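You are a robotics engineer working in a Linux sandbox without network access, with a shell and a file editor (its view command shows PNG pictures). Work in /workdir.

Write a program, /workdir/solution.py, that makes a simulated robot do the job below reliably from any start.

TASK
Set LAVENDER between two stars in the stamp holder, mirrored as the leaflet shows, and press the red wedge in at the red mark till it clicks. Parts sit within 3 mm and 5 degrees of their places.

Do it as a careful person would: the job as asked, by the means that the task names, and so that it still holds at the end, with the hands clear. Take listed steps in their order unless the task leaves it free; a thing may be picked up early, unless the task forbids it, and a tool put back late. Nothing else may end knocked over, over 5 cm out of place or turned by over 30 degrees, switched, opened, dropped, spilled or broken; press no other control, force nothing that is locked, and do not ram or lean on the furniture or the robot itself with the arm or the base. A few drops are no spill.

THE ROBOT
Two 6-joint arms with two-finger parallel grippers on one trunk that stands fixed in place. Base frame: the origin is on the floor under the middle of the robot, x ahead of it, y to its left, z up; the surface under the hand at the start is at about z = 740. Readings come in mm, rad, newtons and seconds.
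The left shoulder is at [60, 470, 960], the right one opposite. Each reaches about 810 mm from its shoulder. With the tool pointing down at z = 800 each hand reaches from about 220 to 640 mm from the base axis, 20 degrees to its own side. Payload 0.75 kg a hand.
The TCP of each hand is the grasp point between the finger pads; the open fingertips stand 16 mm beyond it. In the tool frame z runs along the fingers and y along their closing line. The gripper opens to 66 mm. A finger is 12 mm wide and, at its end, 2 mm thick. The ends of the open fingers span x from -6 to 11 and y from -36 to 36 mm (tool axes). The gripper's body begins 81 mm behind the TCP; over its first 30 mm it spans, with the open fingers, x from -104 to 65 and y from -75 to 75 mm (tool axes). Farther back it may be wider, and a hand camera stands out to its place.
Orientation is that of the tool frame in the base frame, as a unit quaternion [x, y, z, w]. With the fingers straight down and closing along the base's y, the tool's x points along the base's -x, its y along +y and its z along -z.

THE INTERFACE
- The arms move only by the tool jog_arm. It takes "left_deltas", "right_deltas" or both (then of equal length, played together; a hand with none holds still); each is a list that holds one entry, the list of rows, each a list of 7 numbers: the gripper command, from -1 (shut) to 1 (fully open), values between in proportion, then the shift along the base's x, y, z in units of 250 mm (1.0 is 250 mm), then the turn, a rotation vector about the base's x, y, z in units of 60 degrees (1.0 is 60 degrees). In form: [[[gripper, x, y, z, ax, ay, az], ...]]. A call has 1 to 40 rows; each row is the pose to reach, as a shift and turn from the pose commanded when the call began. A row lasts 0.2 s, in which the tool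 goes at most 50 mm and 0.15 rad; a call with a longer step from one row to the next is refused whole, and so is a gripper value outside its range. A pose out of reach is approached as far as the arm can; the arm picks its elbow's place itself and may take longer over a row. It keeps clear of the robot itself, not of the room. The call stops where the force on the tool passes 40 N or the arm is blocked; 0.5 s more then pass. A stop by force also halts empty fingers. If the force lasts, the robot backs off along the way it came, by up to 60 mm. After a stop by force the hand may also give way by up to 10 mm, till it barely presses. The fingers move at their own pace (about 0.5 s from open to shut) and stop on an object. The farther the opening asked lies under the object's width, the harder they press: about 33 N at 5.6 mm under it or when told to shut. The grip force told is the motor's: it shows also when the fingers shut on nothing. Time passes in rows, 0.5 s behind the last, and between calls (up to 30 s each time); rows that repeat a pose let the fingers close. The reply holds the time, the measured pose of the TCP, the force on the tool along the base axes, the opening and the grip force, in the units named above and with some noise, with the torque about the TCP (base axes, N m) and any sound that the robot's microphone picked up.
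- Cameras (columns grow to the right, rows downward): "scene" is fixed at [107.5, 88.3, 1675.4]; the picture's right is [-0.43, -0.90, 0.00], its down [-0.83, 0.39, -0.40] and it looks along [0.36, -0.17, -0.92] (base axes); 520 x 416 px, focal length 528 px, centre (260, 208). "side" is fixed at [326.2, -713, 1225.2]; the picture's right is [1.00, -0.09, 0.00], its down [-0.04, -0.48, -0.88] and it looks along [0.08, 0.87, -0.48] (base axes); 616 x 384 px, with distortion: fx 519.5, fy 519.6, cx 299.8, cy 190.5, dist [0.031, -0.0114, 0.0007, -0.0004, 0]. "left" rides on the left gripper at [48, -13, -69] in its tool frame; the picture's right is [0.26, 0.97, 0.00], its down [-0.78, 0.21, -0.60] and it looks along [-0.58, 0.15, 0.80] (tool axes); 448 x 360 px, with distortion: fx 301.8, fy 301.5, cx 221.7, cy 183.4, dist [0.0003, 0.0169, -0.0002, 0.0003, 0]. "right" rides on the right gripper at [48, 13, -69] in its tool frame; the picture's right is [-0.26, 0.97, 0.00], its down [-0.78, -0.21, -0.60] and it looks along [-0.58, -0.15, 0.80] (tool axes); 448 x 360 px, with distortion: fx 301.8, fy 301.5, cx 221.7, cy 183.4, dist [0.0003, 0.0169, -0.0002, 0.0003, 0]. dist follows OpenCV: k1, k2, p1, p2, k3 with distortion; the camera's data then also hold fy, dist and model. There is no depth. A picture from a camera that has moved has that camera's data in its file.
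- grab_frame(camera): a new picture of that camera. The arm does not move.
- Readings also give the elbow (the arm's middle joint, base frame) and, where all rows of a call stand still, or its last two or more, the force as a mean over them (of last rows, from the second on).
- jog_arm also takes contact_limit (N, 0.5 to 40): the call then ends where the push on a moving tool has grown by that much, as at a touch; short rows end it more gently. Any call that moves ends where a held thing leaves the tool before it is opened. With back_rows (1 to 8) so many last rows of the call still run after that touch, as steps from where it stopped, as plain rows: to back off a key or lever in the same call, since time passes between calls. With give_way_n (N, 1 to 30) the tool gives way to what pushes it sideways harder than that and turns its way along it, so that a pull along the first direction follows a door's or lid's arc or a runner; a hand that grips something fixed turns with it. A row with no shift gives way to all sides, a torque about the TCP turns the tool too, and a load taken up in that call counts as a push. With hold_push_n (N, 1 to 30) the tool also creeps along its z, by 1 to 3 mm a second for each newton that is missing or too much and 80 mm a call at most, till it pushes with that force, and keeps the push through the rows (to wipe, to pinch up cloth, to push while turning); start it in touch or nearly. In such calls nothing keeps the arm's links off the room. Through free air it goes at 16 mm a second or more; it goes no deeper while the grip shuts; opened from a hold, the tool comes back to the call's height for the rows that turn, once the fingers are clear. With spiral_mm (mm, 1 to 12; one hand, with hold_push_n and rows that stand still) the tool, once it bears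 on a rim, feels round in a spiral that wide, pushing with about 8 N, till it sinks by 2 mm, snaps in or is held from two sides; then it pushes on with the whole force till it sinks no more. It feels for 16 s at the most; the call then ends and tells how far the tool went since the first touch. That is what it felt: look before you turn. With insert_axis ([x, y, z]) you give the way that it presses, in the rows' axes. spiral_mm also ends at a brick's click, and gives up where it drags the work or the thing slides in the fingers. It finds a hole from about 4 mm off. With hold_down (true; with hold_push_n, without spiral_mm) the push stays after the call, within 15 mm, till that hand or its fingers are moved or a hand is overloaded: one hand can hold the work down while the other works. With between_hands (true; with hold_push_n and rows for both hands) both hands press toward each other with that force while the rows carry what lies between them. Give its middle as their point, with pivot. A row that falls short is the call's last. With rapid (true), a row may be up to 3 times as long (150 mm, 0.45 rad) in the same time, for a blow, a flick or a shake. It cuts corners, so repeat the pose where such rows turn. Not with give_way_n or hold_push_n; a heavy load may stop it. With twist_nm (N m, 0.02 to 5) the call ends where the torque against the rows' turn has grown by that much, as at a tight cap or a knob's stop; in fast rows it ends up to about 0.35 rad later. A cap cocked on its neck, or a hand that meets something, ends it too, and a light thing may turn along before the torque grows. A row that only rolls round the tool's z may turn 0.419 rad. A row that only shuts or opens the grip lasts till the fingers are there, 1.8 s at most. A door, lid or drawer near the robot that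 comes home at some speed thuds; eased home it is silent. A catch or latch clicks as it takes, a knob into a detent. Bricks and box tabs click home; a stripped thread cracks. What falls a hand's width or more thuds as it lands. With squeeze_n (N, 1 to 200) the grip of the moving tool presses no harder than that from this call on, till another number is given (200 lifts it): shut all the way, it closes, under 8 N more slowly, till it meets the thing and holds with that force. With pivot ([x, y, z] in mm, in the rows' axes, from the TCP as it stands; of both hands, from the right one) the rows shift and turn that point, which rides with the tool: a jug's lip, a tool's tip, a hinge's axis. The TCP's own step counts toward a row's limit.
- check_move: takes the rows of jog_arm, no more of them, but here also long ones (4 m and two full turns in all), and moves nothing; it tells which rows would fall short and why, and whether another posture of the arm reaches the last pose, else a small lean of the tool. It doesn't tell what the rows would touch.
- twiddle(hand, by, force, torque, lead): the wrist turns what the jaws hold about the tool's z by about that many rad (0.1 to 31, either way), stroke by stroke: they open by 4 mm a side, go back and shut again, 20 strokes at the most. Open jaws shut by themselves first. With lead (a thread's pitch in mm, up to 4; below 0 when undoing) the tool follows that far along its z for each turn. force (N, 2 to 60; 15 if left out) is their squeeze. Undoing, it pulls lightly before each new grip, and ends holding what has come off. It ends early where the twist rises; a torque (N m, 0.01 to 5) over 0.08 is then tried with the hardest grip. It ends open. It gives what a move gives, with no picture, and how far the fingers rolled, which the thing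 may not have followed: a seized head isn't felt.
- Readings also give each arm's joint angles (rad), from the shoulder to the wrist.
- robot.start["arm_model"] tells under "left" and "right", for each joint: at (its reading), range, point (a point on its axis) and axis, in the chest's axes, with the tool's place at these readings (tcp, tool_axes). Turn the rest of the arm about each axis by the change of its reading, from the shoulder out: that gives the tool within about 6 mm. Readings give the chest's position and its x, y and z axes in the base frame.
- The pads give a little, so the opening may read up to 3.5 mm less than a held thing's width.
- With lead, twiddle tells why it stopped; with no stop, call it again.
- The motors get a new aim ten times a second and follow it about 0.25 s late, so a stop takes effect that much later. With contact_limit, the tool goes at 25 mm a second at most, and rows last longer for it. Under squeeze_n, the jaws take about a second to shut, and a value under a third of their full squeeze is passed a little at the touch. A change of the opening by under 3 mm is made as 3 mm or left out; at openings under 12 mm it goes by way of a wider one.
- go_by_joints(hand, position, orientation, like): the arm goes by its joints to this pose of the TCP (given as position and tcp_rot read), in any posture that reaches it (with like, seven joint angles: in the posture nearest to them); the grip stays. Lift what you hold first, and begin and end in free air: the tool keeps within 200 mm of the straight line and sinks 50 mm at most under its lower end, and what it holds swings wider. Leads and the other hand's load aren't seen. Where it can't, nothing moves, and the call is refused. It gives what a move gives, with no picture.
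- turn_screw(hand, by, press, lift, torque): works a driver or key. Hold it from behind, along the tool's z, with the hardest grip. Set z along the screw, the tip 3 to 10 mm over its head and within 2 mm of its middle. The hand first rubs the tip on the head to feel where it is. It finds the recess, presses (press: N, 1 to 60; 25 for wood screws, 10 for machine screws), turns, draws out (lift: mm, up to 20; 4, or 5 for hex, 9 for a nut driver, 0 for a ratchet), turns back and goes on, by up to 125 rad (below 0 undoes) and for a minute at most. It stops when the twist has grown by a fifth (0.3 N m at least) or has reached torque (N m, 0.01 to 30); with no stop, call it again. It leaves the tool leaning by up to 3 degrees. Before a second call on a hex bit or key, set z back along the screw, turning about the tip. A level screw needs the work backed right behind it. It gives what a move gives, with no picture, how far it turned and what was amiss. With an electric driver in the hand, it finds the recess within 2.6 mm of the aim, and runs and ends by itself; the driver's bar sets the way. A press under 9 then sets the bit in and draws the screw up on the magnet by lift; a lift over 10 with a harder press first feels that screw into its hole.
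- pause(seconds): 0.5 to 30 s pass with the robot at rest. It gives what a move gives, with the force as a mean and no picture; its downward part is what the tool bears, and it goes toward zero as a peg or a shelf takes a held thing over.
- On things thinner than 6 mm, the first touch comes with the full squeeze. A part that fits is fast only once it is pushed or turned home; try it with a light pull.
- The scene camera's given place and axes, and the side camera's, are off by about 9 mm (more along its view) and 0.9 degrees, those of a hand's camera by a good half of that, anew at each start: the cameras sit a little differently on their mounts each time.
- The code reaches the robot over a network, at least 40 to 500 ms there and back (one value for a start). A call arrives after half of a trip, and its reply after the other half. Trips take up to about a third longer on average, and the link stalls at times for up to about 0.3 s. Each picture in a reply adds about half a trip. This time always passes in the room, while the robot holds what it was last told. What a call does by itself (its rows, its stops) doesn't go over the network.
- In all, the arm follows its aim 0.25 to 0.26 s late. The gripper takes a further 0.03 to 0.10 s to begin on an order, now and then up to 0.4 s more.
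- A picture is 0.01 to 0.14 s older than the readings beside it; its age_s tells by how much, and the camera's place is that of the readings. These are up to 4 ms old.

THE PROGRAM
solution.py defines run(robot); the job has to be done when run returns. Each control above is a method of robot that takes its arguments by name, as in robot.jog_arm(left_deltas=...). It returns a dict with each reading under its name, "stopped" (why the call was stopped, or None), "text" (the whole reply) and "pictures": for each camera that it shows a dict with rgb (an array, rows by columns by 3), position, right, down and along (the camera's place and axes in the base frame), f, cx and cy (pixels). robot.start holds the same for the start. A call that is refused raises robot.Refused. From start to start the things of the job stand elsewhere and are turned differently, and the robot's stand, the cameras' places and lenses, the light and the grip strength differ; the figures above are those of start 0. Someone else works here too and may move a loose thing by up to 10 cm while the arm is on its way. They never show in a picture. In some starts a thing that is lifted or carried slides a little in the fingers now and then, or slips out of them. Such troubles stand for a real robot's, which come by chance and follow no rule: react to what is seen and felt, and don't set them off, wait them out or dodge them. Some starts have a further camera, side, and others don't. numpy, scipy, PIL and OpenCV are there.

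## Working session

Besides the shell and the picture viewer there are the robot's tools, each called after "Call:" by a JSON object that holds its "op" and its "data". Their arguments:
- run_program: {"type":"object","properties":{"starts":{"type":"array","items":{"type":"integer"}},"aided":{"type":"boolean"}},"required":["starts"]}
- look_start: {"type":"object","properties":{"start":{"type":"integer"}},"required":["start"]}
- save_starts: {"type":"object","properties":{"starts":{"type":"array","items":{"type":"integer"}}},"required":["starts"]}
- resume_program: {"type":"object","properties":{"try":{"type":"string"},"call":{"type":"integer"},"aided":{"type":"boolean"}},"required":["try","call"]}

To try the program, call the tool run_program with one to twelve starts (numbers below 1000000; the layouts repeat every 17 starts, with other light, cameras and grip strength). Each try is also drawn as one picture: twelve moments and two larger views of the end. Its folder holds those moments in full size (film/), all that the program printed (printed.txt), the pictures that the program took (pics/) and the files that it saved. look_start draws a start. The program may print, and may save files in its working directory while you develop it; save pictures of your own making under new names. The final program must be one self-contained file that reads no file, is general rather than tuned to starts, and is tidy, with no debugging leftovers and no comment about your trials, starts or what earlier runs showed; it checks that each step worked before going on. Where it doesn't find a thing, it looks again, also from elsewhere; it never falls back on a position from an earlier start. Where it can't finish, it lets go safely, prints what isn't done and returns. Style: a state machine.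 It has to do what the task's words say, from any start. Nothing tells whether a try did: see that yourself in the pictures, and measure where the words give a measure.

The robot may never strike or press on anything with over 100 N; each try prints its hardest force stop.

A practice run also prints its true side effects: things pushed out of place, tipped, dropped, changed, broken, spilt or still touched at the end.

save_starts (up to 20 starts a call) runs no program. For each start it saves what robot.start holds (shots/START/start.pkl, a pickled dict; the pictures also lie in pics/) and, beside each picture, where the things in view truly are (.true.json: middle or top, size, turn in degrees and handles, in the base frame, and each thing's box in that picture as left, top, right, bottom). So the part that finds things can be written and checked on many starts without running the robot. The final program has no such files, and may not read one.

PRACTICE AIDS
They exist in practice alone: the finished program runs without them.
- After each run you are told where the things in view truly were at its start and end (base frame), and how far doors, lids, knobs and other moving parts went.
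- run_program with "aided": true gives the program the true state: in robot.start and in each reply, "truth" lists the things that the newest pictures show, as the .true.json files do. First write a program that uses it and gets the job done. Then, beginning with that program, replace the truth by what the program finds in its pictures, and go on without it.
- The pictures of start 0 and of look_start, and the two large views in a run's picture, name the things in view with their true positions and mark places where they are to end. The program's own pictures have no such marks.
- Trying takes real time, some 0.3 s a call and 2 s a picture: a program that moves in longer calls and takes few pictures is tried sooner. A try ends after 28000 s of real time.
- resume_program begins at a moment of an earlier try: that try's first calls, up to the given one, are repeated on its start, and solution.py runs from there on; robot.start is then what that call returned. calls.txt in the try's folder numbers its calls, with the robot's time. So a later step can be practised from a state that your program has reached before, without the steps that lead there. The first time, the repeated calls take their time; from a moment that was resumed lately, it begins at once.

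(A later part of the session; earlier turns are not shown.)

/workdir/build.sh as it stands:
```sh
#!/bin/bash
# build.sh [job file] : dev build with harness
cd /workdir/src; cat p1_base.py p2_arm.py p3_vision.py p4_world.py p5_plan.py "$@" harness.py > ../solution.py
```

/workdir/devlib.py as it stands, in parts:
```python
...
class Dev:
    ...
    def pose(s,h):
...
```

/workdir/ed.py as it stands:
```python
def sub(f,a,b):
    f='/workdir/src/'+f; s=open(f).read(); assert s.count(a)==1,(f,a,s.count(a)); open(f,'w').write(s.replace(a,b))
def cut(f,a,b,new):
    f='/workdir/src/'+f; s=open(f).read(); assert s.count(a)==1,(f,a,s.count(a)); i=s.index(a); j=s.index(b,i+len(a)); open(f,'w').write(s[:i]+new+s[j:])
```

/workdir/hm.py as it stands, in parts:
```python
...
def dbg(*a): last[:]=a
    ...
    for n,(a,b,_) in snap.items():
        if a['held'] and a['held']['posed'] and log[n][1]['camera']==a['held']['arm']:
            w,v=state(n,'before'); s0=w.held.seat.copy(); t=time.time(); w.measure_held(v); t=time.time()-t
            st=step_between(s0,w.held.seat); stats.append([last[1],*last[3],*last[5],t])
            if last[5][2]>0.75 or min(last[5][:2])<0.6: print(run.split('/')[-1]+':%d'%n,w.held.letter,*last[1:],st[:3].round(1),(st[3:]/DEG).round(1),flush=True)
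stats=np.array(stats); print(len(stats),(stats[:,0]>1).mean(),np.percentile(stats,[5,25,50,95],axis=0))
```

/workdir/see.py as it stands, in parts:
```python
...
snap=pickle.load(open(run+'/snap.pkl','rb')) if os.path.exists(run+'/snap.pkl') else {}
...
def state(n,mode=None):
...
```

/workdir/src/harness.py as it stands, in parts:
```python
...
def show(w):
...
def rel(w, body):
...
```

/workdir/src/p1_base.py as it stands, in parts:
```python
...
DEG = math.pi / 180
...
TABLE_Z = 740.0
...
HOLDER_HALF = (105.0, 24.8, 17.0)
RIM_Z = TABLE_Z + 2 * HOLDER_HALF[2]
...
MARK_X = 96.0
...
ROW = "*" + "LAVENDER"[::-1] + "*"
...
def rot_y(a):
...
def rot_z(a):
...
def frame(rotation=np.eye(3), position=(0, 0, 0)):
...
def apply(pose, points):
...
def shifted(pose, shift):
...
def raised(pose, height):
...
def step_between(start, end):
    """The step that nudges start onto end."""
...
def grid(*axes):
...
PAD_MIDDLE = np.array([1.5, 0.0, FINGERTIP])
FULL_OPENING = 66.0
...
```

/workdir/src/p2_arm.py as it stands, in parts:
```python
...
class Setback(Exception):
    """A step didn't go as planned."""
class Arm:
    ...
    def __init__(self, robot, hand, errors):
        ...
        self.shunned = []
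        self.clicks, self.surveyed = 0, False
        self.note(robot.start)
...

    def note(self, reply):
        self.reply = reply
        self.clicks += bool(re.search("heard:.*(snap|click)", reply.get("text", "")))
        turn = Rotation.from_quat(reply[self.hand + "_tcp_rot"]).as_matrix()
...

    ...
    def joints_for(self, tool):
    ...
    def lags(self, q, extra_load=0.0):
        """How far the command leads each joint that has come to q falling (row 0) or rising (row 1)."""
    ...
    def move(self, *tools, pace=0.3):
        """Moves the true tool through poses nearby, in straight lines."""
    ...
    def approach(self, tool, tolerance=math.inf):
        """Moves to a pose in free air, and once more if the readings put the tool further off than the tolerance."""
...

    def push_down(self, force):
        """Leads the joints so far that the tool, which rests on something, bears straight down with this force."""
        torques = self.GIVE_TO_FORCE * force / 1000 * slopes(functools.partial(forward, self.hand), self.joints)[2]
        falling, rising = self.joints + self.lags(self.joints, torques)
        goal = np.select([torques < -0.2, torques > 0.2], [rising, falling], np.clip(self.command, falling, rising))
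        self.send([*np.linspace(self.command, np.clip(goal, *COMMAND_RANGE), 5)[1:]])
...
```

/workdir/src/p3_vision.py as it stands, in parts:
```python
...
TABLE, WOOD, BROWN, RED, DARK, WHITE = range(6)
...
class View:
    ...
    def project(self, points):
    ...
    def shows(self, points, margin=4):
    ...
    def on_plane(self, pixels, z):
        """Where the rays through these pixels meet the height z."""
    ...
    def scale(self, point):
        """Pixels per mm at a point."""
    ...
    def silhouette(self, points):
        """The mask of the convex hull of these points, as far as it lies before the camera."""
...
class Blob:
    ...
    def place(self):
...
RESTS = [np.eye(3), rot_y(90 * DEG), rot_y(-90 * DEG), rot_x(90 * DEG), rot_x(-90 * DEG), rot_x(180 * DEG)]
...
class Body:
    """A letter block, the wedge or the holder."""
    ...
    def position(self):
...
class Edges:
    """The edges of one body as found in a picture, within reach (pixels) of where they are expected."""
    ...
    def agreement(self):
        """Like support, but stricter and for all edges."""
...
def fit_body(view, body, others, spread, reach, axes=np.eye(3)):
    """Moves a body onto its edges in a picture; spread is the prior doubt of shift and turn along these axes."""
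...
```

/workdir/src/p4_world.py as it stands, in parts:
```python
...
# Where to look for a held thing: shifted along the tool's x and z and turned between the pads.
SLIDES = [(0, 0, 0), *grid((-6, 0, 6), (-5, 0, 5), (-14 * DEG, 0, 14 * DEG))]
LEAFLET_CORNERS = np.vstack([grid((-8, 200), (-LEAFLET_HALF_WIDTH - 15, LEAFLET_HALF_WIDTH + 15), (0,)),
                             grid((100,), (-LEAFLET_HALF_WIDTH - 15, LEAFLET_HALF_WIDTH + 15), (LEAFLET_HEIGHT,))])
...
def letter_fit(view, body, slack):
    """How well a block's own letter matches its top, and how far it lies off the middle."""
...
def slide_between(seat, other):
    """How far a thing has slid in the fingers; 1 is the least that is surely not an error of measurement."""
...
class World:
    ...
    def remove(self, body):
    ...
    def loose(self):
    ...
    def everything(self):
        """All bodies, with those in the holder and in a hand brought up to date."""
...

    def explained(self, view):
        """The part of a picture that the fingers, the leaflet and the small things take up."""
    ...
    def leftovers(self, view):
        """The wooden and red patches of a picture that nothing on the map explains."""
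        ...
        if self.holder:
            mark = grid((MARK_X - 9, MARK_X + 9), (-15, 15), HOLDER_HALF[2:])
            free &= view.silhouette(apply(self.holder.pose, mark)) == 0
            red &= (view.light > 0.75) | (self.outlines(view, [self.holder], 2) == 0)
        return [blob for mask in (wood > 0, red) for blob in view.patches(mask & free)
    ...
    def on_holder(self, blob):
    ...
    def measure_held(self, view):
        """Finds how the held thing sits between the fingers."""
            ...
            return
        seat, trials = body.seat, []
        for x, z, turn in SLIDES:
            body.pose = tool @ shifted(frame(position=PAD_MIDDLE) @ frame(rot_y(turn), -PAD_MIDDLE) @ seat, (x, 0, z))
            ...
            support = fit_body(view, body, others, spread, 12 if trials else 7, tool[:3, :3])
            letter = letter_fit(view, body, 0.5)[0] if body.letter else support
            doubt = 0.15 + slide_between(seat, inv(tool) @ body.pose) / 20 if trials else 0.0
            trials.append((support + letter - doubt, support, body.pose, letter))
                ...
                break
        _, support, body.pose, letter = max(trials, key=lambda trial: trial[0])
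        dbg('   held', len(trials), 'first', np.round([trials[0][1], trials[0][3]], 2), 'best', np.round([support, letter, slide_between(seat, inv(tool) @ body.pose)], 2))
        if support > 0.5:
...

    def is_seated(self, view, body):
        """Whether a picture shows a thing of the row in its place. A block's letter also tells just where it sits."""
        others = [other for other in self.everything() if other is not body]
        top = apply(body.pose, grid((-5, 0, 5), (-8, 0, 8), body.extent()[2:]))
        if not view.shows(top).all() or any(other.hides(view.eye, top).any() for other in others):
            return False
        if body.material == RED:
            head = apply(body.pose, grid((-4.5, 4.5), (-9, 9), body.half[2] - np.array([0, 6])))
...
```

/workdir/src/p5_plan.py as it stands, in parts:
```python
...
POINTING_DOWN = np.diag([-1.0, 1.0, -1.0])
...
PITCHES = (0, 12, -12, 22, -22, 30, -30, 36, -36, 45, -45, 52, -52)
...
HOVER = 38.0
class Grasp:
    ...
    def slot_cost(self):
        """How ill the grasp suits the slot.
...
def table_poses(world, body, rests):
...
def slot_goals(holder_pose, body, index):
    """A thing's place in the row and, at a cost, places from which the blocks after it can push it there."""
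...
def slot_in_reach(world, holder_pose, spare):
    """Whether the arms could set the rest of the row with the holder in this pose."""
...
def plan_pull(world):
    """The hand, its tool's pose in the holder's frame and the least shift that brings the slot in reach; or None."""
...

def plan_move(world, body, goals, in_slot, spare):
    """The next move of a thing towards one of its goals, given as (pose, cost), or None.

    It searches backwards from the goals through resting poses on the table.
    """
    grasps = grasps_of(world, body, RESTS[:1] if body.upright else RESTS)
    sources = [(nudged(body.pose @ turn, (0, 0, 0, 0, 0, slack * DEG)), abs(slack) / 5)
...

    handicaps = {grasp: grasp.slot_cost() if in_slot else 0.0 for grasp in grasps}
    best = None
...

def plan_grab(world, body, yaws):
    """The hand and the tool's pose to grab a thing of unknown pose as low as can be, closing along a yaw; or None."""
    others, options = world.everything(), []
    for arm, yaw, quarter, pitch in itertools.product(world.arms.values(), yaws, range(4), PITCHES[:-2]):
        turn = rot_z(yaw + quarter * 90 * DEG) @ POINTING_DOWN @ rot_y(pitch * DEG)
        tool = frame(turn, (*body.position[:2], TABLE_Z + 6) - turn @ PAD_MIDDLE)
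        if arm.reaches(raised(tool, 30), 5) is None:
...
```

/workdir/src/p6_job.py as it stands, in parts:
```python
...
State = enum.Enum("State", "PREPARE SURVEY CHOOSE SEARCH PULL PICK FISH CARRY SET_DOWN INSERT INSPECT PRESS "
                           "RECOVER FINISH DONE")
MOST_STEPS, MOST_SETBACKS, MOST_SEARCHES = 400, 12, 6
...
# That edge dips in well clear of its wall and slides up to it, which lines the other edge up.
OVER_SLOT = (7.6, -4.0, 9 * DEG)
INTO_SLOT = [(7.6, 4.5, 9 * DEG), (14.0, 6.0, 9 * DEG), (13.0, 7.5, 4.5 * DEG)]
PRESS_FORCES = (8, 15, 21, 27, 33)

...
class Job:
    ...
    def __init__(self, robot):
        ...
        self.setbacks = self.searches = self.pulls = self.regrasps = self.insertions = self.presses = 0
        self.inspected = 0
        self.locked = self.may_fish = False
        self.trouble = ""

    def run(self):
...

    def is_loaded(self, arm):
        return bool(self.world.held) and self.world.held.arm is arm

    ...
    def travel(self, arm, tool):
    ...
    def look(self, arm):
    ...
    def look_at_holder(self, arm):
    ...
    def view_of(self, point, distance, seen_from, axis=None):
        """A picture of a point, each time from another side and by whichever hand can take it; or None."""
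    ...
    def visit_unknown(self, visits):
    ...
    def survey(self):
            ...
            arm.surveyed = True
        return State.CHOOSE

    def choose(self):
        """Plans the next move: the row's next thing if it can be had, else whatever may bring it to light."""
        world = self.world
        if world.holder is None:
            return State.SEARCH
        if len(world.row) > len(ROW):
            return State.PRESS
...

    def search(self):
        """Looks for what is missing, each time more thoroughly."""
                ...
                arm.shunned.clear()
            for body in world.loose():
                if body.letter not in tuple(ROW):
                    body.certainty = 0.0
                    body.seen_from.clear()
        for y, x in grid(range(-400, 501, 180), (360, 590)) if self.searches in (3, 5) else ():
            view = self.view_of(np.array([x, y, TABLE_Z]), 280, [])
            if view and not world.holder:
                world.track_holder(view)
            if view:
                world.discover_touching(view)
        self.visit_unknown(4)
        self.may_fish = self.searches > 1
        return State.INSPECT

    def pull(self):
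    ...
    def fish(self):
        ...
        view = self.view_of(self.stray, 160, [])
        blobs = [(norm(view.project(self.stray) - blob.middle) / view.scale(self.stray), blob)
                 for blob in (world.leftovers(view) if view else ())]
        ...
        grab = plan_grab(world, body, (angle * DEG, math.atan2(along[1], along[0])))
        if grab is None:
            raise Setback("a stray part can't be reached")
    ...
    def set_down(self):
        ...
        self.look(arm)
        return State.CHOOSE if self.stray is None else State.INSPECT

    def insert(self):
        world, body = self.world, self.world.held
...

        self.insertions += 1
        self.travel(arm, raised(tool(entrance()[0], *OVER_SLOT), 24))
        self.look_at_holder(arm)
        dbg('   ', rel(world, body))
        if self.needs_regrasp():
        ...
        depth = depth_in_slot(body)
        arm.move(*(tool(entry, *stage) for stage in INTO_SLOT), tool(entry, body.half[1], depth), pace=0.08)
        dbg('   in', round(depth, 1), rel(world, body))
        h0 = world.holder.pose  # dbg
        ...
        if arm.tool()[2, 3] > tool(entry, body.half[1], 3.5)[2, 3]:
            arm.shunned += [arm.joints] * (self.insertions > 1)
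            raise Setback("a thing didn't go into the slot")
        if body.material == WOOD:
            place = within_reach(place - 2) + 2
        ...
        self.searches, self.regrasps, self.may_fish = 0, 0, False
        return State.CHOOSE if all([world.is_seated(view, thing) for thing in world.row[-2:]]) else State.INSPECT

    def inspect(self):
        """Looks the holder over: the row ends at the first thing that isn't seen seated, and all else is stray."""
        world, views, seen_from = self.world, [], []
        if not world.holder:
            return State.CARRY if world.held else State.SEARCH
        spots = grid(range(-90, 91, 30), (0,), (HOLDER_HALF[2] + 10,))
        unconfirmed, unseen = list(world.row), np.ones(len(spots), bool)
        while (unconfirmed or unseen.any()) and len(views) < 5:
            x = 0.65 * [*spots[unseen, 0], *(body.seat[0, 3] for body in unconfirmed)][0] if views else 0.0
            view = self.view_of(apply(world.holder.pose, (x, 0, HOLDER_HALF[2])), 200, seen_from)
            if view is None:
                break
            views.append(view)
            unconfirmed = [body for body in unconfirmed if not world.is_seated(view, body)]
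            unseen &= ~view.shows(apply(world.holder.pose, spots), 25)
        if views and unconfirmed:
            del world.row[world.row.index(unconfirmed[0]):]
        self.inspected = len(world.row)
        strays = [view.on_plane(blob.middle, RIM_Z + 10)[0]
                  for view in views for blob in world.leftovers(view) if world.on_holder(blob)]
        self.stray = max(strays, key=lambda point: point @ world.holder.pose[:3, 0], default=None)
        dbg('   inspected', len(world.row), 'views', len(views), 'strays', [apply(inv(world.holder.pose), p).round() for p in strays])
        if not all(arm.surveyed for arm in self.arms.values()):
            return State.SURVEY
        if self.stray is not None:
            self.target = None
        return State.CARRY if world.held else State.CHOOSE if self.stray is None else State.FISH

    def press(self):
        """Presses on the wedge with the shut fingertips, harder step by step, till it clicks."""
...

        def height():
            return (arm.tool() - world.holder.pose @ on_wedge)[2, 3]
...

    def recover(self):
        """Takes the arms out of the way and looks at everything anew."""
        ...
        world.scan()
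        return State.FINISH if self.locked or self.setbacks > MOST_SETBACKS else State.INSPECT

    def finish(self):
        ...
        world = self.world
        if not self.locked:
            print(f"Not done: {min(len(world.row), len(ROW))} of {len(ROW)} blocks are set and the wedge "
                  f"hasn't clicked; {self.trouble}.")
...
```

```bash
cd /workdir && cp -r src src_old019 && cat > e6.py <<'EOF'
from ed import *
J='p6_job.py'
sub(J,'''OVER_SLOT = (7.6, -4.0, 9 * DEG)
INTO_SLOT = [(7.6, 4.5, 9 * DEG), (14.0, 6.0, 9 * DEG), (13.0, 7.5, 4.5 * DEG)]
''','''OVER_SLOT = (7.6, -4.0, 12 * DEG)
TO_THE_WALL = [(7.6, 3.5, 12 * DEG), (14.0, 4.0, 12 * DEG)]
INTO_SLOT = [(14.0, 7.0, 8 * DEG), (12.5, 8.0, 4 * DEG)]
''')
sub(J,'''        self.inspected = 0
        self.locked = self.may_fish = False
        self.trouble = ""
''','''        self.holder_in_doubt = self.may_fish = False
        self.trouble = ""
''')
sub(J,'''    def is_loaded(self, arm):
''','''    def is_locked(self):
        return len(self.world.row) > len(ROW) and any(arm.clicked for arm in self.arms.values())

    def is_loaded(self, arm):
''')
cut(J,'''        if world.holder is None:
            return State.SEARCH
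''','''    def search(self):''','''        if self.is_locked():
            return State.FINISH
        if world.holder is None:
            return State.SEARCH
        if self.holder_in_doubt:
            return State.INSPECT
        if len(world.row) > len(ROW):
            return State.PRESS
        self.visit_unknown(2)
        show(world)
        if self.pulls < 3 and not slot_in_reach(world, world.holder.pose, 5):
            self.move = plan_pull(world)
            if self.move:
                return State.PULL
        wanted = [body for body in world.loose() if body.posed and self.is_wanted(body)]
        fallen = [body for body in world.loose() if body.material == WOOD and body.understood and not body.upright]
        for bodies, spare in itertools.product((wanted, fallen), (5, 1.5)):
            moves = [plan_move(world, body, self.slot_goals(body) if bodies is wanted else None, spare)
                     for body in bodies]
            if any(moves):
                self.move = min(filter(None, moves), key=lambda move: move.cost)
                dbg('MOVE', self.move.body.letter, self.move.body.position.round(), self.move.grasp.arm.hand, self.move.grasp.pitch, 'cost', round(self.move.cost, 1), 'spare', spare, 'to', self.move.target[:3, 3].round())
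                return State.PICK
        awkward = wanted + fallen + [body for body in world.loose() if not body.posed]
        if awkward and self.may_fish:
            self.stray, self.may_fish = awkward[self.searches % len(awkward) * (not wanted)].position, False
            return State.FISH
        return State.SEARCH

''')
sub(J,'''        self.may_fish = self.searches > 1
        return State.INSPECT
''','''        self.may_fish, self.holder_in_doubt = self.searches > 1, True
        return State.CHOOSE
''')
cut(J,'''        blobs = [(norm(view.project(self.stray) - blob.middle)''','''        if grab is None:''','''        for body in world.loose():
            if math.dist(body.position[:2], self.stray[:2]) < (12 if body.posed else 40):
                world.remove(body)
        blobs = [(norm(view.project(self.stray) - blob.middle) / view.scale(self.stray), blob)
                 for blob in (world.leftovers(view) if view else ())]
        distance, blob = min(blobs, key=lambda entry: entry[0], default=(math.inf, None))
        if distance > 45:
            return State.CHOOSE
        self.holder_in_doubt = True
        middle, yaws = plan_hold(world, blob)
        body = Body(blob.material, middle)
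        grab = plan_grab(world, body, yaws)
''')
sub(J,'''        return State.CHOOSE if self.stray is None else State.INSPECT

    def insert''','''        return State.CHOOSE

    def insert''')
sub(J,'''        self.insertions += 1
        self.travel(''','''        self.insertions += 1
        for each in self.arms.values():
            each.clicked = False
        self.travel(''')
sub(J,'''        arm.move(*(tool(entry, *stage) for stage in INTO_SLOT), tool(entry, body.half[1], depth), pace=0.08)
''','''        arm.move(*(tool(entry, *stage) for stage in TO_THE_WALL), pace=0.08)
        dbg('   wall', rel(world, body))
        arm.move(*(tool(entry, *stage) for stage in INTO_SLOT), tool(entry, body.half[1], depth), pace=0.08)
''')
sub(J,'''            arm.shunned += [arm.joints] * (self.insertions > 1)
            raise Setback("a thing didn't go into the slot")
''','''            dbg('SETBACK (local) not in')
            if self.insertions == 1:
                arm.move(raised(arm.tool(), 20))
                return State.CARRY
            arm.shunned.append(arm.joints)
            raise Setback("a thing didn't go into the slot")
''')
sub(J,'''        return State.CHOOSE if all([world.is_seated(view, thing) for thing in world.row[-2:]]) else State.INSPECT
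''','''        seated = [world.is_seated(view, thing) for thing in world.row[-2:]]
        self.holder_in_doubt = not all(seated) or len(world.row) == len(ROW)
        return State.CHOOSE
''')
cut(J,'''    def inspect(self):''','''    def press(self):''','''    def inspect(self):
        """Looks the holder over: the row ends at the first thing that is seen amiss, and all else is stray."""
        world, views, seen_from = self.world, [], []
        spots = grid(range(-90, 91, 30), (0,), (HOLDER_HALF[2] + 10,))
        unconfirmed, amiss, unseen = list(world.row), [], np.ones(len(spots), bool)
        while (unconfirmed or unseen.any()) and len(views) < 5:
            x = 0.65 * [*spots[unseen, 0], *(body.seat[0, 3] for body in unconfirmed)][0] if views else 0.0
            view = self.view_of(apply(world.holder.pose, (x, 0, HOLDER_HALF[2])), 200, seen_from)
            if view is None:
                break
            views.append(view)
            verdicts = {body: world.is_seated(view, body) for body in unconfirmed}
            unconfirmed = [body for body in unconfirmed if not verdicts[body]]
            amiss = [body for body in unconfirmed if body in amiss or verdicts[body] is not None]
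            unseen &= ~view.shows(apply(world.holder.pose, spots), 25)
        if amiss:
            del world.row[world.row.index(amiss[0]):]
        strays = [view.on_plane(blob.middle, RIM_Z + 10)[0]
                  for view in views for blob in world.leftovers(view) if world.on_holder(blob)]
        self.stray = max(strays, key=lambda point: point @ world.holder.pose[:3, 0], default=None)
        dbg('   inspected', len(world.row), 'views', len(views), 'strays', [apply(inv(world.holder.pose), p).round() for p in strays])
        if not all(arm.surveyed for arm in self.arms.values()):
            return State.SURVEY
        self.holder_in_doubt = False
        return State.FISH if strays else State.CHOOSE

''')
cut(J,'''        def height():''','''    def recover(self):''','''        def miss():
            return step_between(world.holder.pose @ on_wedge, arm.tool())[:3]

        arm.opening = FULL_OPENING
        self.travel(arm, raised(tool, 45))
        self.look_at_holder(arm)
        arm.opening = 0.0
        arm.approach(raised(world.holder.pose @ on_wedge, 18), 1.5)
        self.look(arm)
        arm.approach(raised(world.holder.pose @ on_wedge, 12), 1.5)
        arm.move(raised(world.holder.pose @ on_wedge, -2), pace=0.08)
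        dbg('   touch', arm.hand, len(self.robot.log), miss() @ world.holder.pose[:3, :3], arm.reply[arm.hand + '_wrist_force'])
        for force in PRESS_FORCES:
            if not arm.clicked and -4 < miss()[2] < 9.5 and norm(miss()[:2]) < 5:
                arm.push_down(force, -0.7 * miss() * (1, 1, 0))
                dbg('   press', force, miss() @ world.holder.pose[:3, :3], arm.reply[arm.hand + '_wrist_force'], arm.clicked)
        stands_high = miss()[2] > 4
        arm.push_down(0)
        arm.move(raised(arm.tool(), HOVER))
        if self.is_locked():
            return State.FINISH
        if stands_high:
            world.row.pop()
        raise Setback("the wedge didn't click")

''')
sub(J,'''        return State.FINISH if self.locked or self.setbacks > MOST_SETBACKS else State.INSPECT
''','''        self.target, self.holder_in_doubt = None, True
        return State.FINISH if self.setbacks > MOST_SETBACKS else State.CARRY if world.held else State.CHOOSE
''')
sub(J,'''        if not self.locked:
''','''        if not self.is_locked():
''')
A='p2_arm.py'
sub(A,"self.clicks, self.surveyed = 0, False","self.clicked = self.surveyed = False")
sub(A,"self.clicks += bool(","self.clicked |= bool(")
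sub(A,'''    def push_down(self, force):''','''    def push_down(self, force, shift=(0, 0, 0)):''')
sub(A,'''        falling, rising = self.joints + self.lags(self.joints, torques)
''','''        falling, rising = self.joints_for(shifted(self.tool(), shift)) + self.lags(self.joints, torques)
''')
P='p5_plan.py'
sub(P,'''def plan_move(world, body, goals, in_slot, spare):
    """The next move of a thing towards one of its goals, given as (pose, cost), or None.

    It searches backwards from the goals through resting poses on the table.
    """
''','''def plan_move(world, body, places_in_slot, spare):
    """The next move of a thing towards a place in the slot, given as (pose, cost), else to stand it up; or None.

    It searches backwards from the goals through resting poses on the table.
    """
    goals = places_in_slot or [(pose, 0.0) for pose in table_poses(world, body, RESTS[:1])]
''')
sub(P,"grasp.slot_cost() if in_slot else 0.0","grasp.slot_cost() if places_in_slot else 0.0")
sub(P,'''def plan_grab(world, body, yaws):
    """The hand and the tool's pose to grab a thing of unknown pose as low as can be, closing along a yaw; or None."""
    others, options = world.everything(), []
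    for arm, yaw, quarter, pitch in itertools.product(world.arms.values(), yaws, range(4), PITCHES[:-2]):
        turn = rot_z(yaw + quarter * 90 * DEG) @ POINTING_DOWN @ rot_y(pitch * DEG)
''','''def plan_hold(world, blob):
    """Where and at which yaws to grab a blob; a long one may be two things, and is taken across its end."""
    outline = blob.view.on_plane(blob.hull, RIM_Z + 10 if world.on_holder(blob) else TABLE_Z + 16)[:, :2]
    middle, sides, angle = cv2.minAreaRect(outline.astype(np.float32))
    yaw = (angle + 90 * (sides[1] > sides[0])) * DEG
    yaws = [math.atan2(*world.holder.pose[1::-1, 0]), yaw] if world.on_holder(blob) else [yaw]
    along = rot_z(yaws[0])[:2, 0]
    length = np.ptp(outline @ along)
    if length > 30:
        return middle + along * (length / 2 - 7), (yaws[0], yaws[0] + math.pi)
    return middle, [yaw + quarter * 90 * DEG for yaw in yaws for quarter in range(4)]


def plan_grab(world, body, yaws):
    """The hand and the tool's pose to grab a thing of unknown pose as low as can be, at one of these yaws; or None."""
    others, options = world.everything(), []
    for arm, yaw, pitch in itertools.product(world.arms.values(), yaws, PITCHES[:-2]):
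        turn = rot_z(yaw) @ POINTING_DOWN @ rot_y(pitch * DEG)
''')
W='p4_world.py'
sub(W,'''        """Whether a picture shows a thing of the row in its place. A block's letter also tells just where it sits."""
''','''        """Whether a thing of the row is in its place; None if that is hidden. A letter tells just where it sits."""
''')
sub(W,'''for other in others):
            return False
        if body.material == RED:''','''for other in others):
            return None
        if body.material == RED:''')
sub(W,'''            mark = grid((MARK_X - 9, MARK_X + 9), (-15, 15), HOLDER_HALF[2:])
            free &= view.silhouette(apply(self.holder.pose, mark)) == 0
''','''            free &= self.red_mark(view) == 0
''')
sub(W,'''    def explained(self, view):''','''    def red_mark(self, view):
        return view.silhouette(apply(self.holder.pose, grid((MARK_X - 9, MARK_X + 9), (-15, 15), HOLDER_HALF[2:])))

    def explained(self, view):''')
sub(W,'''        seat, trials = body.seat, []
''','''        seat, trials, fingers = body.seat, [], view.covered
        if body.material == RED and self.holder:
            view.covered = fingers | self.red_mark(view)
''')
sub(W,'''            letter = letter_fit(view, body, 0.5)[0] if body.letter else support
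''','''            letter = letter_fit(view, body, 0.5)[0] if body.letter else Edges(view, body, others, 2).agreement()
''')
sub(W,'''        _, support, body.pose, letter = max(trials, key=lambda trial: trial[0])
''','''        view.covered = fingers
        _, support, body.pose, letter = max(trials, key=lambda trial: trial[0])
''')
EOF
python3 e6.py && ./build.sh p6_job.py && grep -n "locked\|clicks\|inspected" src/p*.py && sed -i "s/if a\['held'\] and a\['held'\]\['posed'\] and/if a['held'] and a['held']['posed'] and (not os.environ.get('WEDGE') or a['held']['material']==RED) and/; s/if last\[5\]\[2\]>0.75/if os.environ.get('WEDGE') or last[5][2]>0.75/" hm.py && WEDGE=1 python3 hm.py 017 019
```

```text
src/p6_job.py:53:    def is_locked(self):
src/p6_job.py:187:        if self.is_locked():
src/p6_job.py:458:        dbg('   inspected', len(world.row), 'views', len(views), 'strays', [apply(inv(world.holder.pose), p).round() for p in strays])
src/p6_job.py:465:        """Presses on the wedge with the shut fingertips, harder step by step, till it clicks."""
src/p6_job.py:495:        if self.is_locked():
src/p6_job.py:519:        if not self.is_locked():
017_start1:364 None 1 first [1.   0.95] best [1.   0.95 0.38] [-1.1  0.   0.7] [ 0.5 -0.6 -0.4]
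017_start1:368 None 1 first [0.92 0.87] best [0.92 0.87 0.09] [-0.1 -0.1  0.1] [ 0.4 -0.4  0. ]
017_start1:371 None 1 first [0.85 0.85] best [0.85 0.85 0.16] [-0.5 -0.1  0.1] [-0.2 -0.3  0. ]
017_start11:484 None 1 first [1.   0.91] best [1.   0.91 0.2 ] [-0.2  0.3 -0.4] [-0.6 -0.5 -0.1]
017_start11:487 None 1 first [0.97 0.77] best [0.97 0.77 0.13] [ 0.2 -0.1 -0.3] [-0.2 -0.6 -0.1]
017_start11:490 None 1 first [0.92 0.69] best [0.92 0.69 0.6 ] [-0.6 -0.4  1.9] [-0.   1.  -0.2]
017_start12:428 None 1 first [0.92 0.88] best [0.92 0.88 0.5 ] [-1.6  0.1  0.8] [ 0.1  0.5 -0.1]
017_start12:431 None 1 first [0.94 0.75] best [0.94 0.75 0.12] [-0.2  0.1  0.3] [ 0.  -0.3  0.1]
017_start12:434 None 1 first [0.91 0.92] best [0.91 0.92 0.33] [-0.8 -0.   0.6] [ 0.1 -1.2 -0.3]
017_start15:459 None 1 first [1.   0.95] best [1.   0.95 0.26] [-0.  -0.1 -0.9] [-0.1  0.3  0.1]
017_start15:462 None 1 first [1.   0.98] best [1.   0.98 0.09] [-0.  0.  0.] [0.1 0.6 0. ]
017_start15:480 None 1 first [1.   0.94] best [1.   0.94 0.32] [-0.9 -0.1  0.5] [-0.5 -0.3 -0. ]
017_start15:484 None 1 first [0.86 0.89] best [0.86 0.89 0.1 ] [-0.1  0.1  0.2] [-0.  -0.6  0.1]
017_start15:487 None 1 first [0.89 0.9 ] best [0.89 0.9  0.46] [ 1.5 -0.5 -0.3] [-0.3 -0.3 -0.1]
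017_start9:471 None 1 first [1.   0.88] best [1.   0.88 0.25] [-0.5 -0.1  0.6] [-0.1  0.3  0.7]
017_start9:474 None 1 first [0.99 0.89] best [0.99 0.89 0.43] [-0.1 -0.  -0.3] [0.3 2.9 0.2]
017_start9:491 None 1 first [0.98 0.96] best [0.98 0.96 0.17] [-0.3 -0.  -0.4] [-0.5 -0.5 -0.1]
017_start9:494 None 28 first [0.79 0.76] best [0.79 0.76 0.14] [-0.2 -0.1  0.3] [ 0.1 -0.4  0.2]
017_start9:497 None 1 first [0.96 0.91] best [0.96 0.91 0.25] [-0.7  0.  -0.5] [-0.  -0.3  0.2]
019_start0:434 None 1 first [1.   0.92] best [1.   0.92 0.55] [-1.8 -0.1  0.4] [-0.2  0.8  0.2]
019_start0:437 None 1 first [1.   0.79] best [1.   0.79 0.04] [-0.  -0.  -0.1] [ 0.1 -0.2 -0. ]
019_start0:454 None 1 first [1.   0.96] best [1.   0.96 0.12] [-0.4 -0.1 -0. ] [-0.2  0.  -0.1]
019_start0:458 None 1 first [0.87 0.83] best [0.87 0.83 0.08] [-0.   0.1  0.2] [ 0.1 -0.4  0. ]
019_start0:461 None 28 first [0.77 0.81] best [0.77 0.81 0.2 ] [ 0.6 -0.1  0.3] [-0.2 -0.3  0.2]
019_start2:458 None 28 first [0.02 0.01] best [0.75 0.46 1.19] [-3.8 -0.2 -1.4] [-0.6  0.9  1.4]
019_start2:462 None 28 first [0.74 0.48] best [0.74 0.48 0.14] [-0.   0.   0.1] [-0.1 -0.1  0.9]
019_start2:479 None 1 first [1.   0.95] best [1.   0.95 0.24] [ 0.7 -0.   0.1] [ 0.1  0.6 -0. ]
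019_start2:482 None 1 first [1.   0.98] best [1.   0.98 0.07] [0.1 0.  0.1] [-0.1  0.4  0.2]
019_start2:485 None 28 first [0.45 0.32] best [1.   0.98 2.18] [2.5 0.  2.4] [-0.  13.6  0.1]
019_start2:502 None 1 first [1.   0.99] best [1.   0.99 0.11] [-0.1 -0.  -0.1] [-0.1  0.7  0.1]
019_start2:505 None 1 first [1.   0.94] best [1.   0.94 0.04] [-0.   0.   0.1] [-0.  -0.   0.1]
019_start2:508 None 28 first [0.42 0.31] best [1.   0.99 2.66] [ 2.4 -0.   4. ] [-0.1 16.1  0.1]
019_start2:526 None 1 first [0.98 0.93] best [0.98 0.93 0.36] [ 0.9 -0.   0.5] [ 0.4  1.1 -0.5]
019_start2:529 None 1 first [1.   0.99] best [1.   0.99 0.15] [-0.1 -0.1  0.5] [-0.   0.1  0. ]
019_start2:532 None 28 first [0.8  0.43] best [1.   0.95 3.18] [4.6 0.1 0.9] [ 0.1 20.1  0.1]
019_start26:482 None 1 first [0.99 0.89] best [0.99 0.89 0.38] [-0.6 -0.1  1.1] [ 0.5 -0.8  0.3]
019_start26:485 None 1 first [1.   0.75] best [1.   0.75 0.08] [-0.1 -0.   0. ] [0.4 0.1 0.3]
019_start26:502 None 1 first [0.98 0.94] best [0.98 0.94 0.1 ] [-0.3 -0.1  0.1] [-0.3  0.3  0. ]
019_start26:505 None 28 first [0.78 0.77] best [0.78 0.77 0.13] [ 0.2  0.1 -0.3] [ 0.3 -0.4  0. ]
019_start26:508 None 1 first [0.81 0.85] best [0.81 0.85 0.37] [-1.1  0.3 -0.4] [0.2 0.5 0.6]
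019_start3:426 None 1 first [1.   0.92] best [1.   0.92 0.29] [-0.9 -0.2  0.2] [-0.8 -0.   0.4]
019_start3:430 None 1 first [0.94 0.89] best [0.94 0.89 0.16] [-0.1  0.   0.4] [-0.5 -0.5 -0.5]
019_start3:433 None 1 first [0.96 0.9 ] best [0.96 0.9  0.33] [ 0.7 -0.1  0.9] [-0.2 -0.3  0. ]
019_start4:503 None 1 first [1.   0.86] best [1.   0.86 0.48] [ 0.4 -0.2  0.2] [0.7 3.1 0.7]
019_start4:506 None 1 first [1.   0.91] best [1.   0.91 0.48] [-0.3 -0.   1.5] [ 0.5 -1.2 -0.1]
019_start4:523 None 1 first [1.   0.96] best [1.   0.96 0.21] [-0.2 -0.2 -0.7] [-0.1 -0.1 -0.3]
019_start4:527 None 1 first [1.   0.93] best [1.   0.93 0.09] [0.  0.1 0. ] [-0.1 -0.5 -0.1]
019_start4:530 None 1 first [1.   0.94] best [1.   0.94 0.16] [ 0.5 -0.2 -0.1] [-0.3  0.2 -0. ]
48 0.16666666666666666 [[ 1.    0.55  0.36  0.77  0.71  0.07  0.01]
 [ 1.    0.89  0.81  0.92  0.85  0.12  0.01]
 [ 1.    0.98  0.9   0.99  0.91  0.21  0.01]
 [28.    1.    0.98  1.    0.99  1.83  0.36]]
```

```bash
cd /workdir && python3 hv.py 019_start2:458 019_start2:462 redo
```

```text
019_start2 458 before [-4.27  0.   23.  ] 52.0
   held 28 first [0.02 0.  ] best [0.77 0.45 1.5 ]
  look 458 right corr [-0.1  0.1  0. ] [-0.  0.  0.] sup  n 4
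019_start2 458 redo [-6.45 -0.12 18.44] 49.5990640184938
019_start2 462 before [-6.45 -0.12 18.44] 49.5990640184938
   held 28 first [0.72 0.48] best [0.72 0.48 0.43]
  look 462 right corr [-1.1  1.1  0. ] [-0.   0.2  0. ] sup  n 4
019_start2 462 redo [-7.82 -0.   18.15] 50.15285050467852
```

View /workdir/v/a.png

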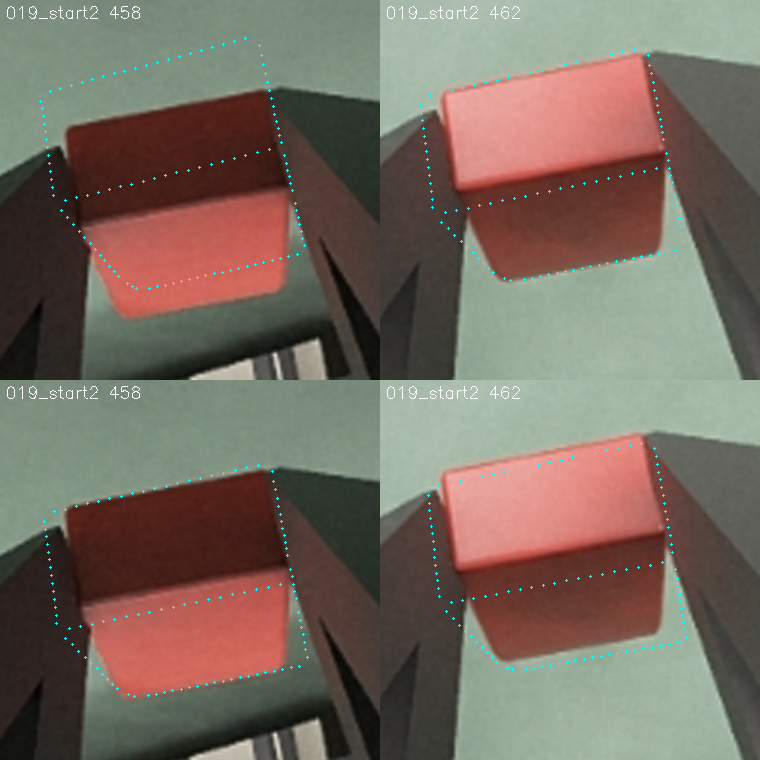

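```bash
cd /workdir && cat > e7.py <<'EOF'
from ed import *
W='p4_world.py'
cut(W,'''        seat, trials, fingers = body.seat, [], view.covered
''','''    def is_seated(''','''        fingers = view.covered
        if body.material == RED and self.holder:
            view.covered = fingers | self.red_mark(view)

        def trial(seat, spread, reach, toll):
            body.pose = tool @ seat
            support = fit_body(view, body, others, spread, reach, tool[:3, :3])
            detail = letter_fit(view, body, 0.5)[0] if body.letter else Edges(view, body, others, 2).agreement()
            seat = inv(tool) @ body.pose
            return support + detail - toll * (3 + slide_between(body.seat, seat)), support, seat

        best = trial(body.seat, (1.5, 0.4, 1.5, 0.015, 0.04, 0.015), 7, 0.0)
        first = best  # dbg
        for _ in range(3):
            if best[0] > 1.6:
                break
            slid = max((trial(slide @ best[2], (3, 0.4, 3, 0.015, 0.1, 0.015), 12, 0.05) for slide in SLIDES),
                       key=lambda result: result[0])
            if slid[0] < best[0] + 0.02:
                break
            best = slid
        dbg('   held', 'first', np.round(first[:2], 2), 'best', np.round([*best[:2], slide_between(body.seat, best[2])], 2))
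        view.covered = fingers
        if best[1] > 0.5:
            body.seat = best[2]

''')
sub(W,'''SLIDES = [(0, 0, 0), *grid((-6, 0, 6), (-5, 0, 5), (-14 * DEG, 0, 14 * DEG))]
''','''SLIDES = [frame(rot_y(turn), PAD_MIDDLE + (x, 0, z)) @ frame(position=-PAD_MIDDLE)
          for x, z, turn in grid((-6, 0, 6), (-5, 0, 5), (-14 * DEG, 0, 14 * DEG))]
''')
EOF
python3 e7.py && ./build.sh p6_job.py && cat > hm.py <<'EOF'
"""hm.py RUNS: rerun measure_held"""
import sys,time
runs=sys.argv[1:]
sys.argv=['x','017_start0']
exec(open('/workdir/see.py').read())
last=[]
def dbg(*a): last[:]=a
stats=[]
for run in sorted(sum((glob.glob('/workdir/runs/'+a+'*') for a in runs),[])):
    log=pickle.load(open(run+'/log.pkl','rb')); snap=pickle.load(open(run+'/snap.pkl','rb'))
    for n,(a,b,_) in snap.items():
        if a['held'] and a['held']['posed'] and log[n][1]['camera']==a['held']['arm']:
            w,v=state(n,'before'); s0=w.held.seat.copy(); t=time.time(); w.measure_held(v); t=time.time()-t
            st=step_between(s0,w.held.seat); stats.append([*last[2],*last[4],t])
            if last[4][2]>0.75 or last[4][0]<1.25: print(run.split('/')[-1]+':%d'%n,w.held.letter,*last[1:],st[:3].round(1),(st[3:]/DEG).round(1),flush=True)
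stats=np.array(stats); print(len(stats),np.percentile(stats,[5,25,50,95],axis=0))
EOF
python3 hm.py 017 019
```

```text
017_start0:103 R first [0.25 0.16] best [1.54 1.   2.65] [8.4 0.5 3.2] [-2.5  0.6  3.5]
017_start1:181 N first [0.23 0.29] best [1.66 1.   1.56] [4.8 0.  1.5] [-0.4  3.9  1.6]
017_start11:408 L first [1.64 0.94] best [1.64 0.94 1.19] [ 1.6 -0.1  2.9] [-0.1  5.   0.6]
017_start15:75 * first [1.95 1.02] best [1.95 1.02 0.8 ] [-2.2  0.1  1.6] [-0.2 -1.5  0.3]
019_start2:458 None first [0.03 0.02] best [1.1  0.7  2.26] [-6.5 -0.8  4.1] [-0.6 -2.2  2.7]
019_start2:462 None first [1.21 0.74] best [1.21 0.74 0.14] [-0.   0.   0.1] [-0.1 -0.1  0.9]
019_start2:485 None first [0.78 0.45] best [1.72 1.   2.05] [ 2.5 -0.   1.9] [ 0.  12.9  0.1]
019_start2:508 None first [0.73 0.42] best [1.69 1.   2.74] [ 1.7 -0.   5.3] [-0.  15.5  0.1]
019_start2:532 None first [1.23 0.8 ] best [1.64 1.   3.16] [4.5 0.  1.1] [ 0.1 20.1  0.1]
019_start26:235 N first [1.6 0.8] best [1.6  0.8  0.85] [-2.8 -0.3 -0.2] [-0.9 -0.6  1.8]
019_start4:213 D first [0.71 0.17] best [1.67 1.   1.07] [2.8 0.2 1.7] [-1.   2.9  2.1]
452 [[1.57 0.73 1.59 0.74 0.05 0.01]
 [1.77 0.94 1.77 0.95 0.1  0.01]
 [1.85 1.   1.85 1.   0.17 0.02]
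 [1.95 1.03 1.95 1.03 0.5  0.48]]
```

```bash
cd /workdir && cat > /tmp/bf.py <<'EOF'
import sys
sys.argv=['x','019_start2']
exec(open('/workdir/see.py').read())
for n in (458,462):
    w,v=state(n,'before'); b=w.held; tool=b.arm.tool(); others=w.everything(); s0=b.seat.copy(); R=[]
    for x,z,t in grid(range(-18,7,3),range(-6,19,3),(-15,0,15)):
        b.pose=tool@frame(rot_y(t*DEG),PAD_MIDDLE+(x,0,z))@frame(position=-PAD_MIDDLE)@s0
        s=fit_body(v,b,others,(3, 0.4, 3, 0.015, 0.1, 0.015),12,tool[:3,:3]); a=Edges(v,b,others,2).agreement()
        R.append((round(s+a,2),round(s,2),(x,z,t),(step_between(s0,inv(tool)@b.pose)*[1,1,1,57,57,57]).round(1)))
    R.sort(key=lambda r:-r[0]); print(n,s0[:3,3],b.arm.width)
    for r in R[:6]: print(r[0],r[1],np.array(r[2]),r[3])
EOF
python3 /tmp/bf.py; grep -n -B12 -A12 "look 458" runs/019_start2/dev.txt | cut -c1-160
```

```text
458 [-4.27  0.   23.  ] 21.1
1.3 0.71 [-12.   9.   0.] [-7.  -0.8  4.9 -0.4 -2.5  1.7]
1.28 0.7 [-12.   9. -15.] [-6.9 -0.8  4.9 -0.3 -2.6  1.7]
1.28 0.7 [ -9.   9. -15.] [-6.8 -0.8  4.7 -0.3 -2.5  1.7]
1.28 0.7 [ -6.  12. -15.] [-6.9 -0.8  4.9 -0.3 -2.5  1.7]
1.27 0.7 [ -9.  12. -15.] [-7.  -0.8  5.  -0.3 -2.6  1.6]
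1.25 0.69 [-12.  12. -15.] [-7.1 -0.9  5.2 -0.4 -2.7  1.6]
462 [-6.45 -0.12 18.44] 21.1
1.38 0.71 [ -9.  12. -15.] [-4.2 -0.7  8.4  0.  -4.5  1. ]
1.37 0.73 [ -3.   9. -15.] [-3.8 -0.7  7.8  0.1 -4.3  1.1]
1.37 0.69 [-3. 12.  0.] [-4.1 -0.7  8.3  0.  -4.5  1. ]
1.36 0.68 [-6. 12.  0.] [-4.1 -0.7  8.4  0.  -4.5  1. ]
1.36 0.69 [-3. 15.  0.] [-4.2 -0.7  8.5 -0.  -4.6  0.9]
1.36 0.69 [ 0. 12.  0.] [-4.1 -0.7  8.2  0.1 -4.4  1. ]
331-   row A 0.96 at 33.5 -0.5
332-   row L 0.96 at 49.8 -0.5
333-   row * 0.95 at 66.0 0.0
334-   inspected 10 views 1 strays []
335-STATE CHOOSE 445
336-MAP H(499,90) M(444,214,0.31) P(440,119,0.21) W(327,3,lying,1.01) T(447,-177,0.66)
337-MOVE None [327.   3. 746.] right 52 cost 11.3 to [496.   7. 779.]
338-STATE PICK 445
339-  look 450 right corr [ 1.3 -1.1  0.5] [-0.1 -0.1  0.1] sup W1.0 n 5
340-  look 453 right corr [-0.2 -0.5 -0.3] [ 0.1 -0.2 -0.1] sup W1.0 n 5
341-   pick miss [-0.42 -1.47 -1.67]
342-   held 28 first [0.02 0.02] best [0.77 0.77 1.5 ]
343:  look 458 right corr [-0.1  0.1  0. ] [-0.  0.  0.] sup  n 4
344-STATE CARRY 459
345-STATE SET_DOWN 459
346-   held 28 first [0.72 0.72] best [0.72 0.72 0.43]
347-  look 462 right corr [-1.1  1.1  0. ] [-0.   0.2  0. ] sup  n 4
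348-   set down miss [-0.55  2.61  6.94  0.81  0.5   0.13]
349-  look 468 right corr [0.8 0.1 0.6] [ 0.  -0.1 -0. ] sup W1.0 n 5
350-STATE CHOOSE 469
351-MAP H(500,90) M(445,214,0.31) P(441,119,0.21) T(448,-177,0.66) W(345,83,1.01)
352-MOVE None [345.  83. 757.] right 30 cost 3.2 to [496.   7. 779.]
353-STATE PICK 469
354-  look 471 right corr [-0.2 -0.  -0.5] [ 0.   0.1 -0. ] sup W1.0 n 5
355-  look 474 right corr [-0.1 -0.   0.4] [-0.1 -0.1 -0. ] sup W1.0 n 5
```

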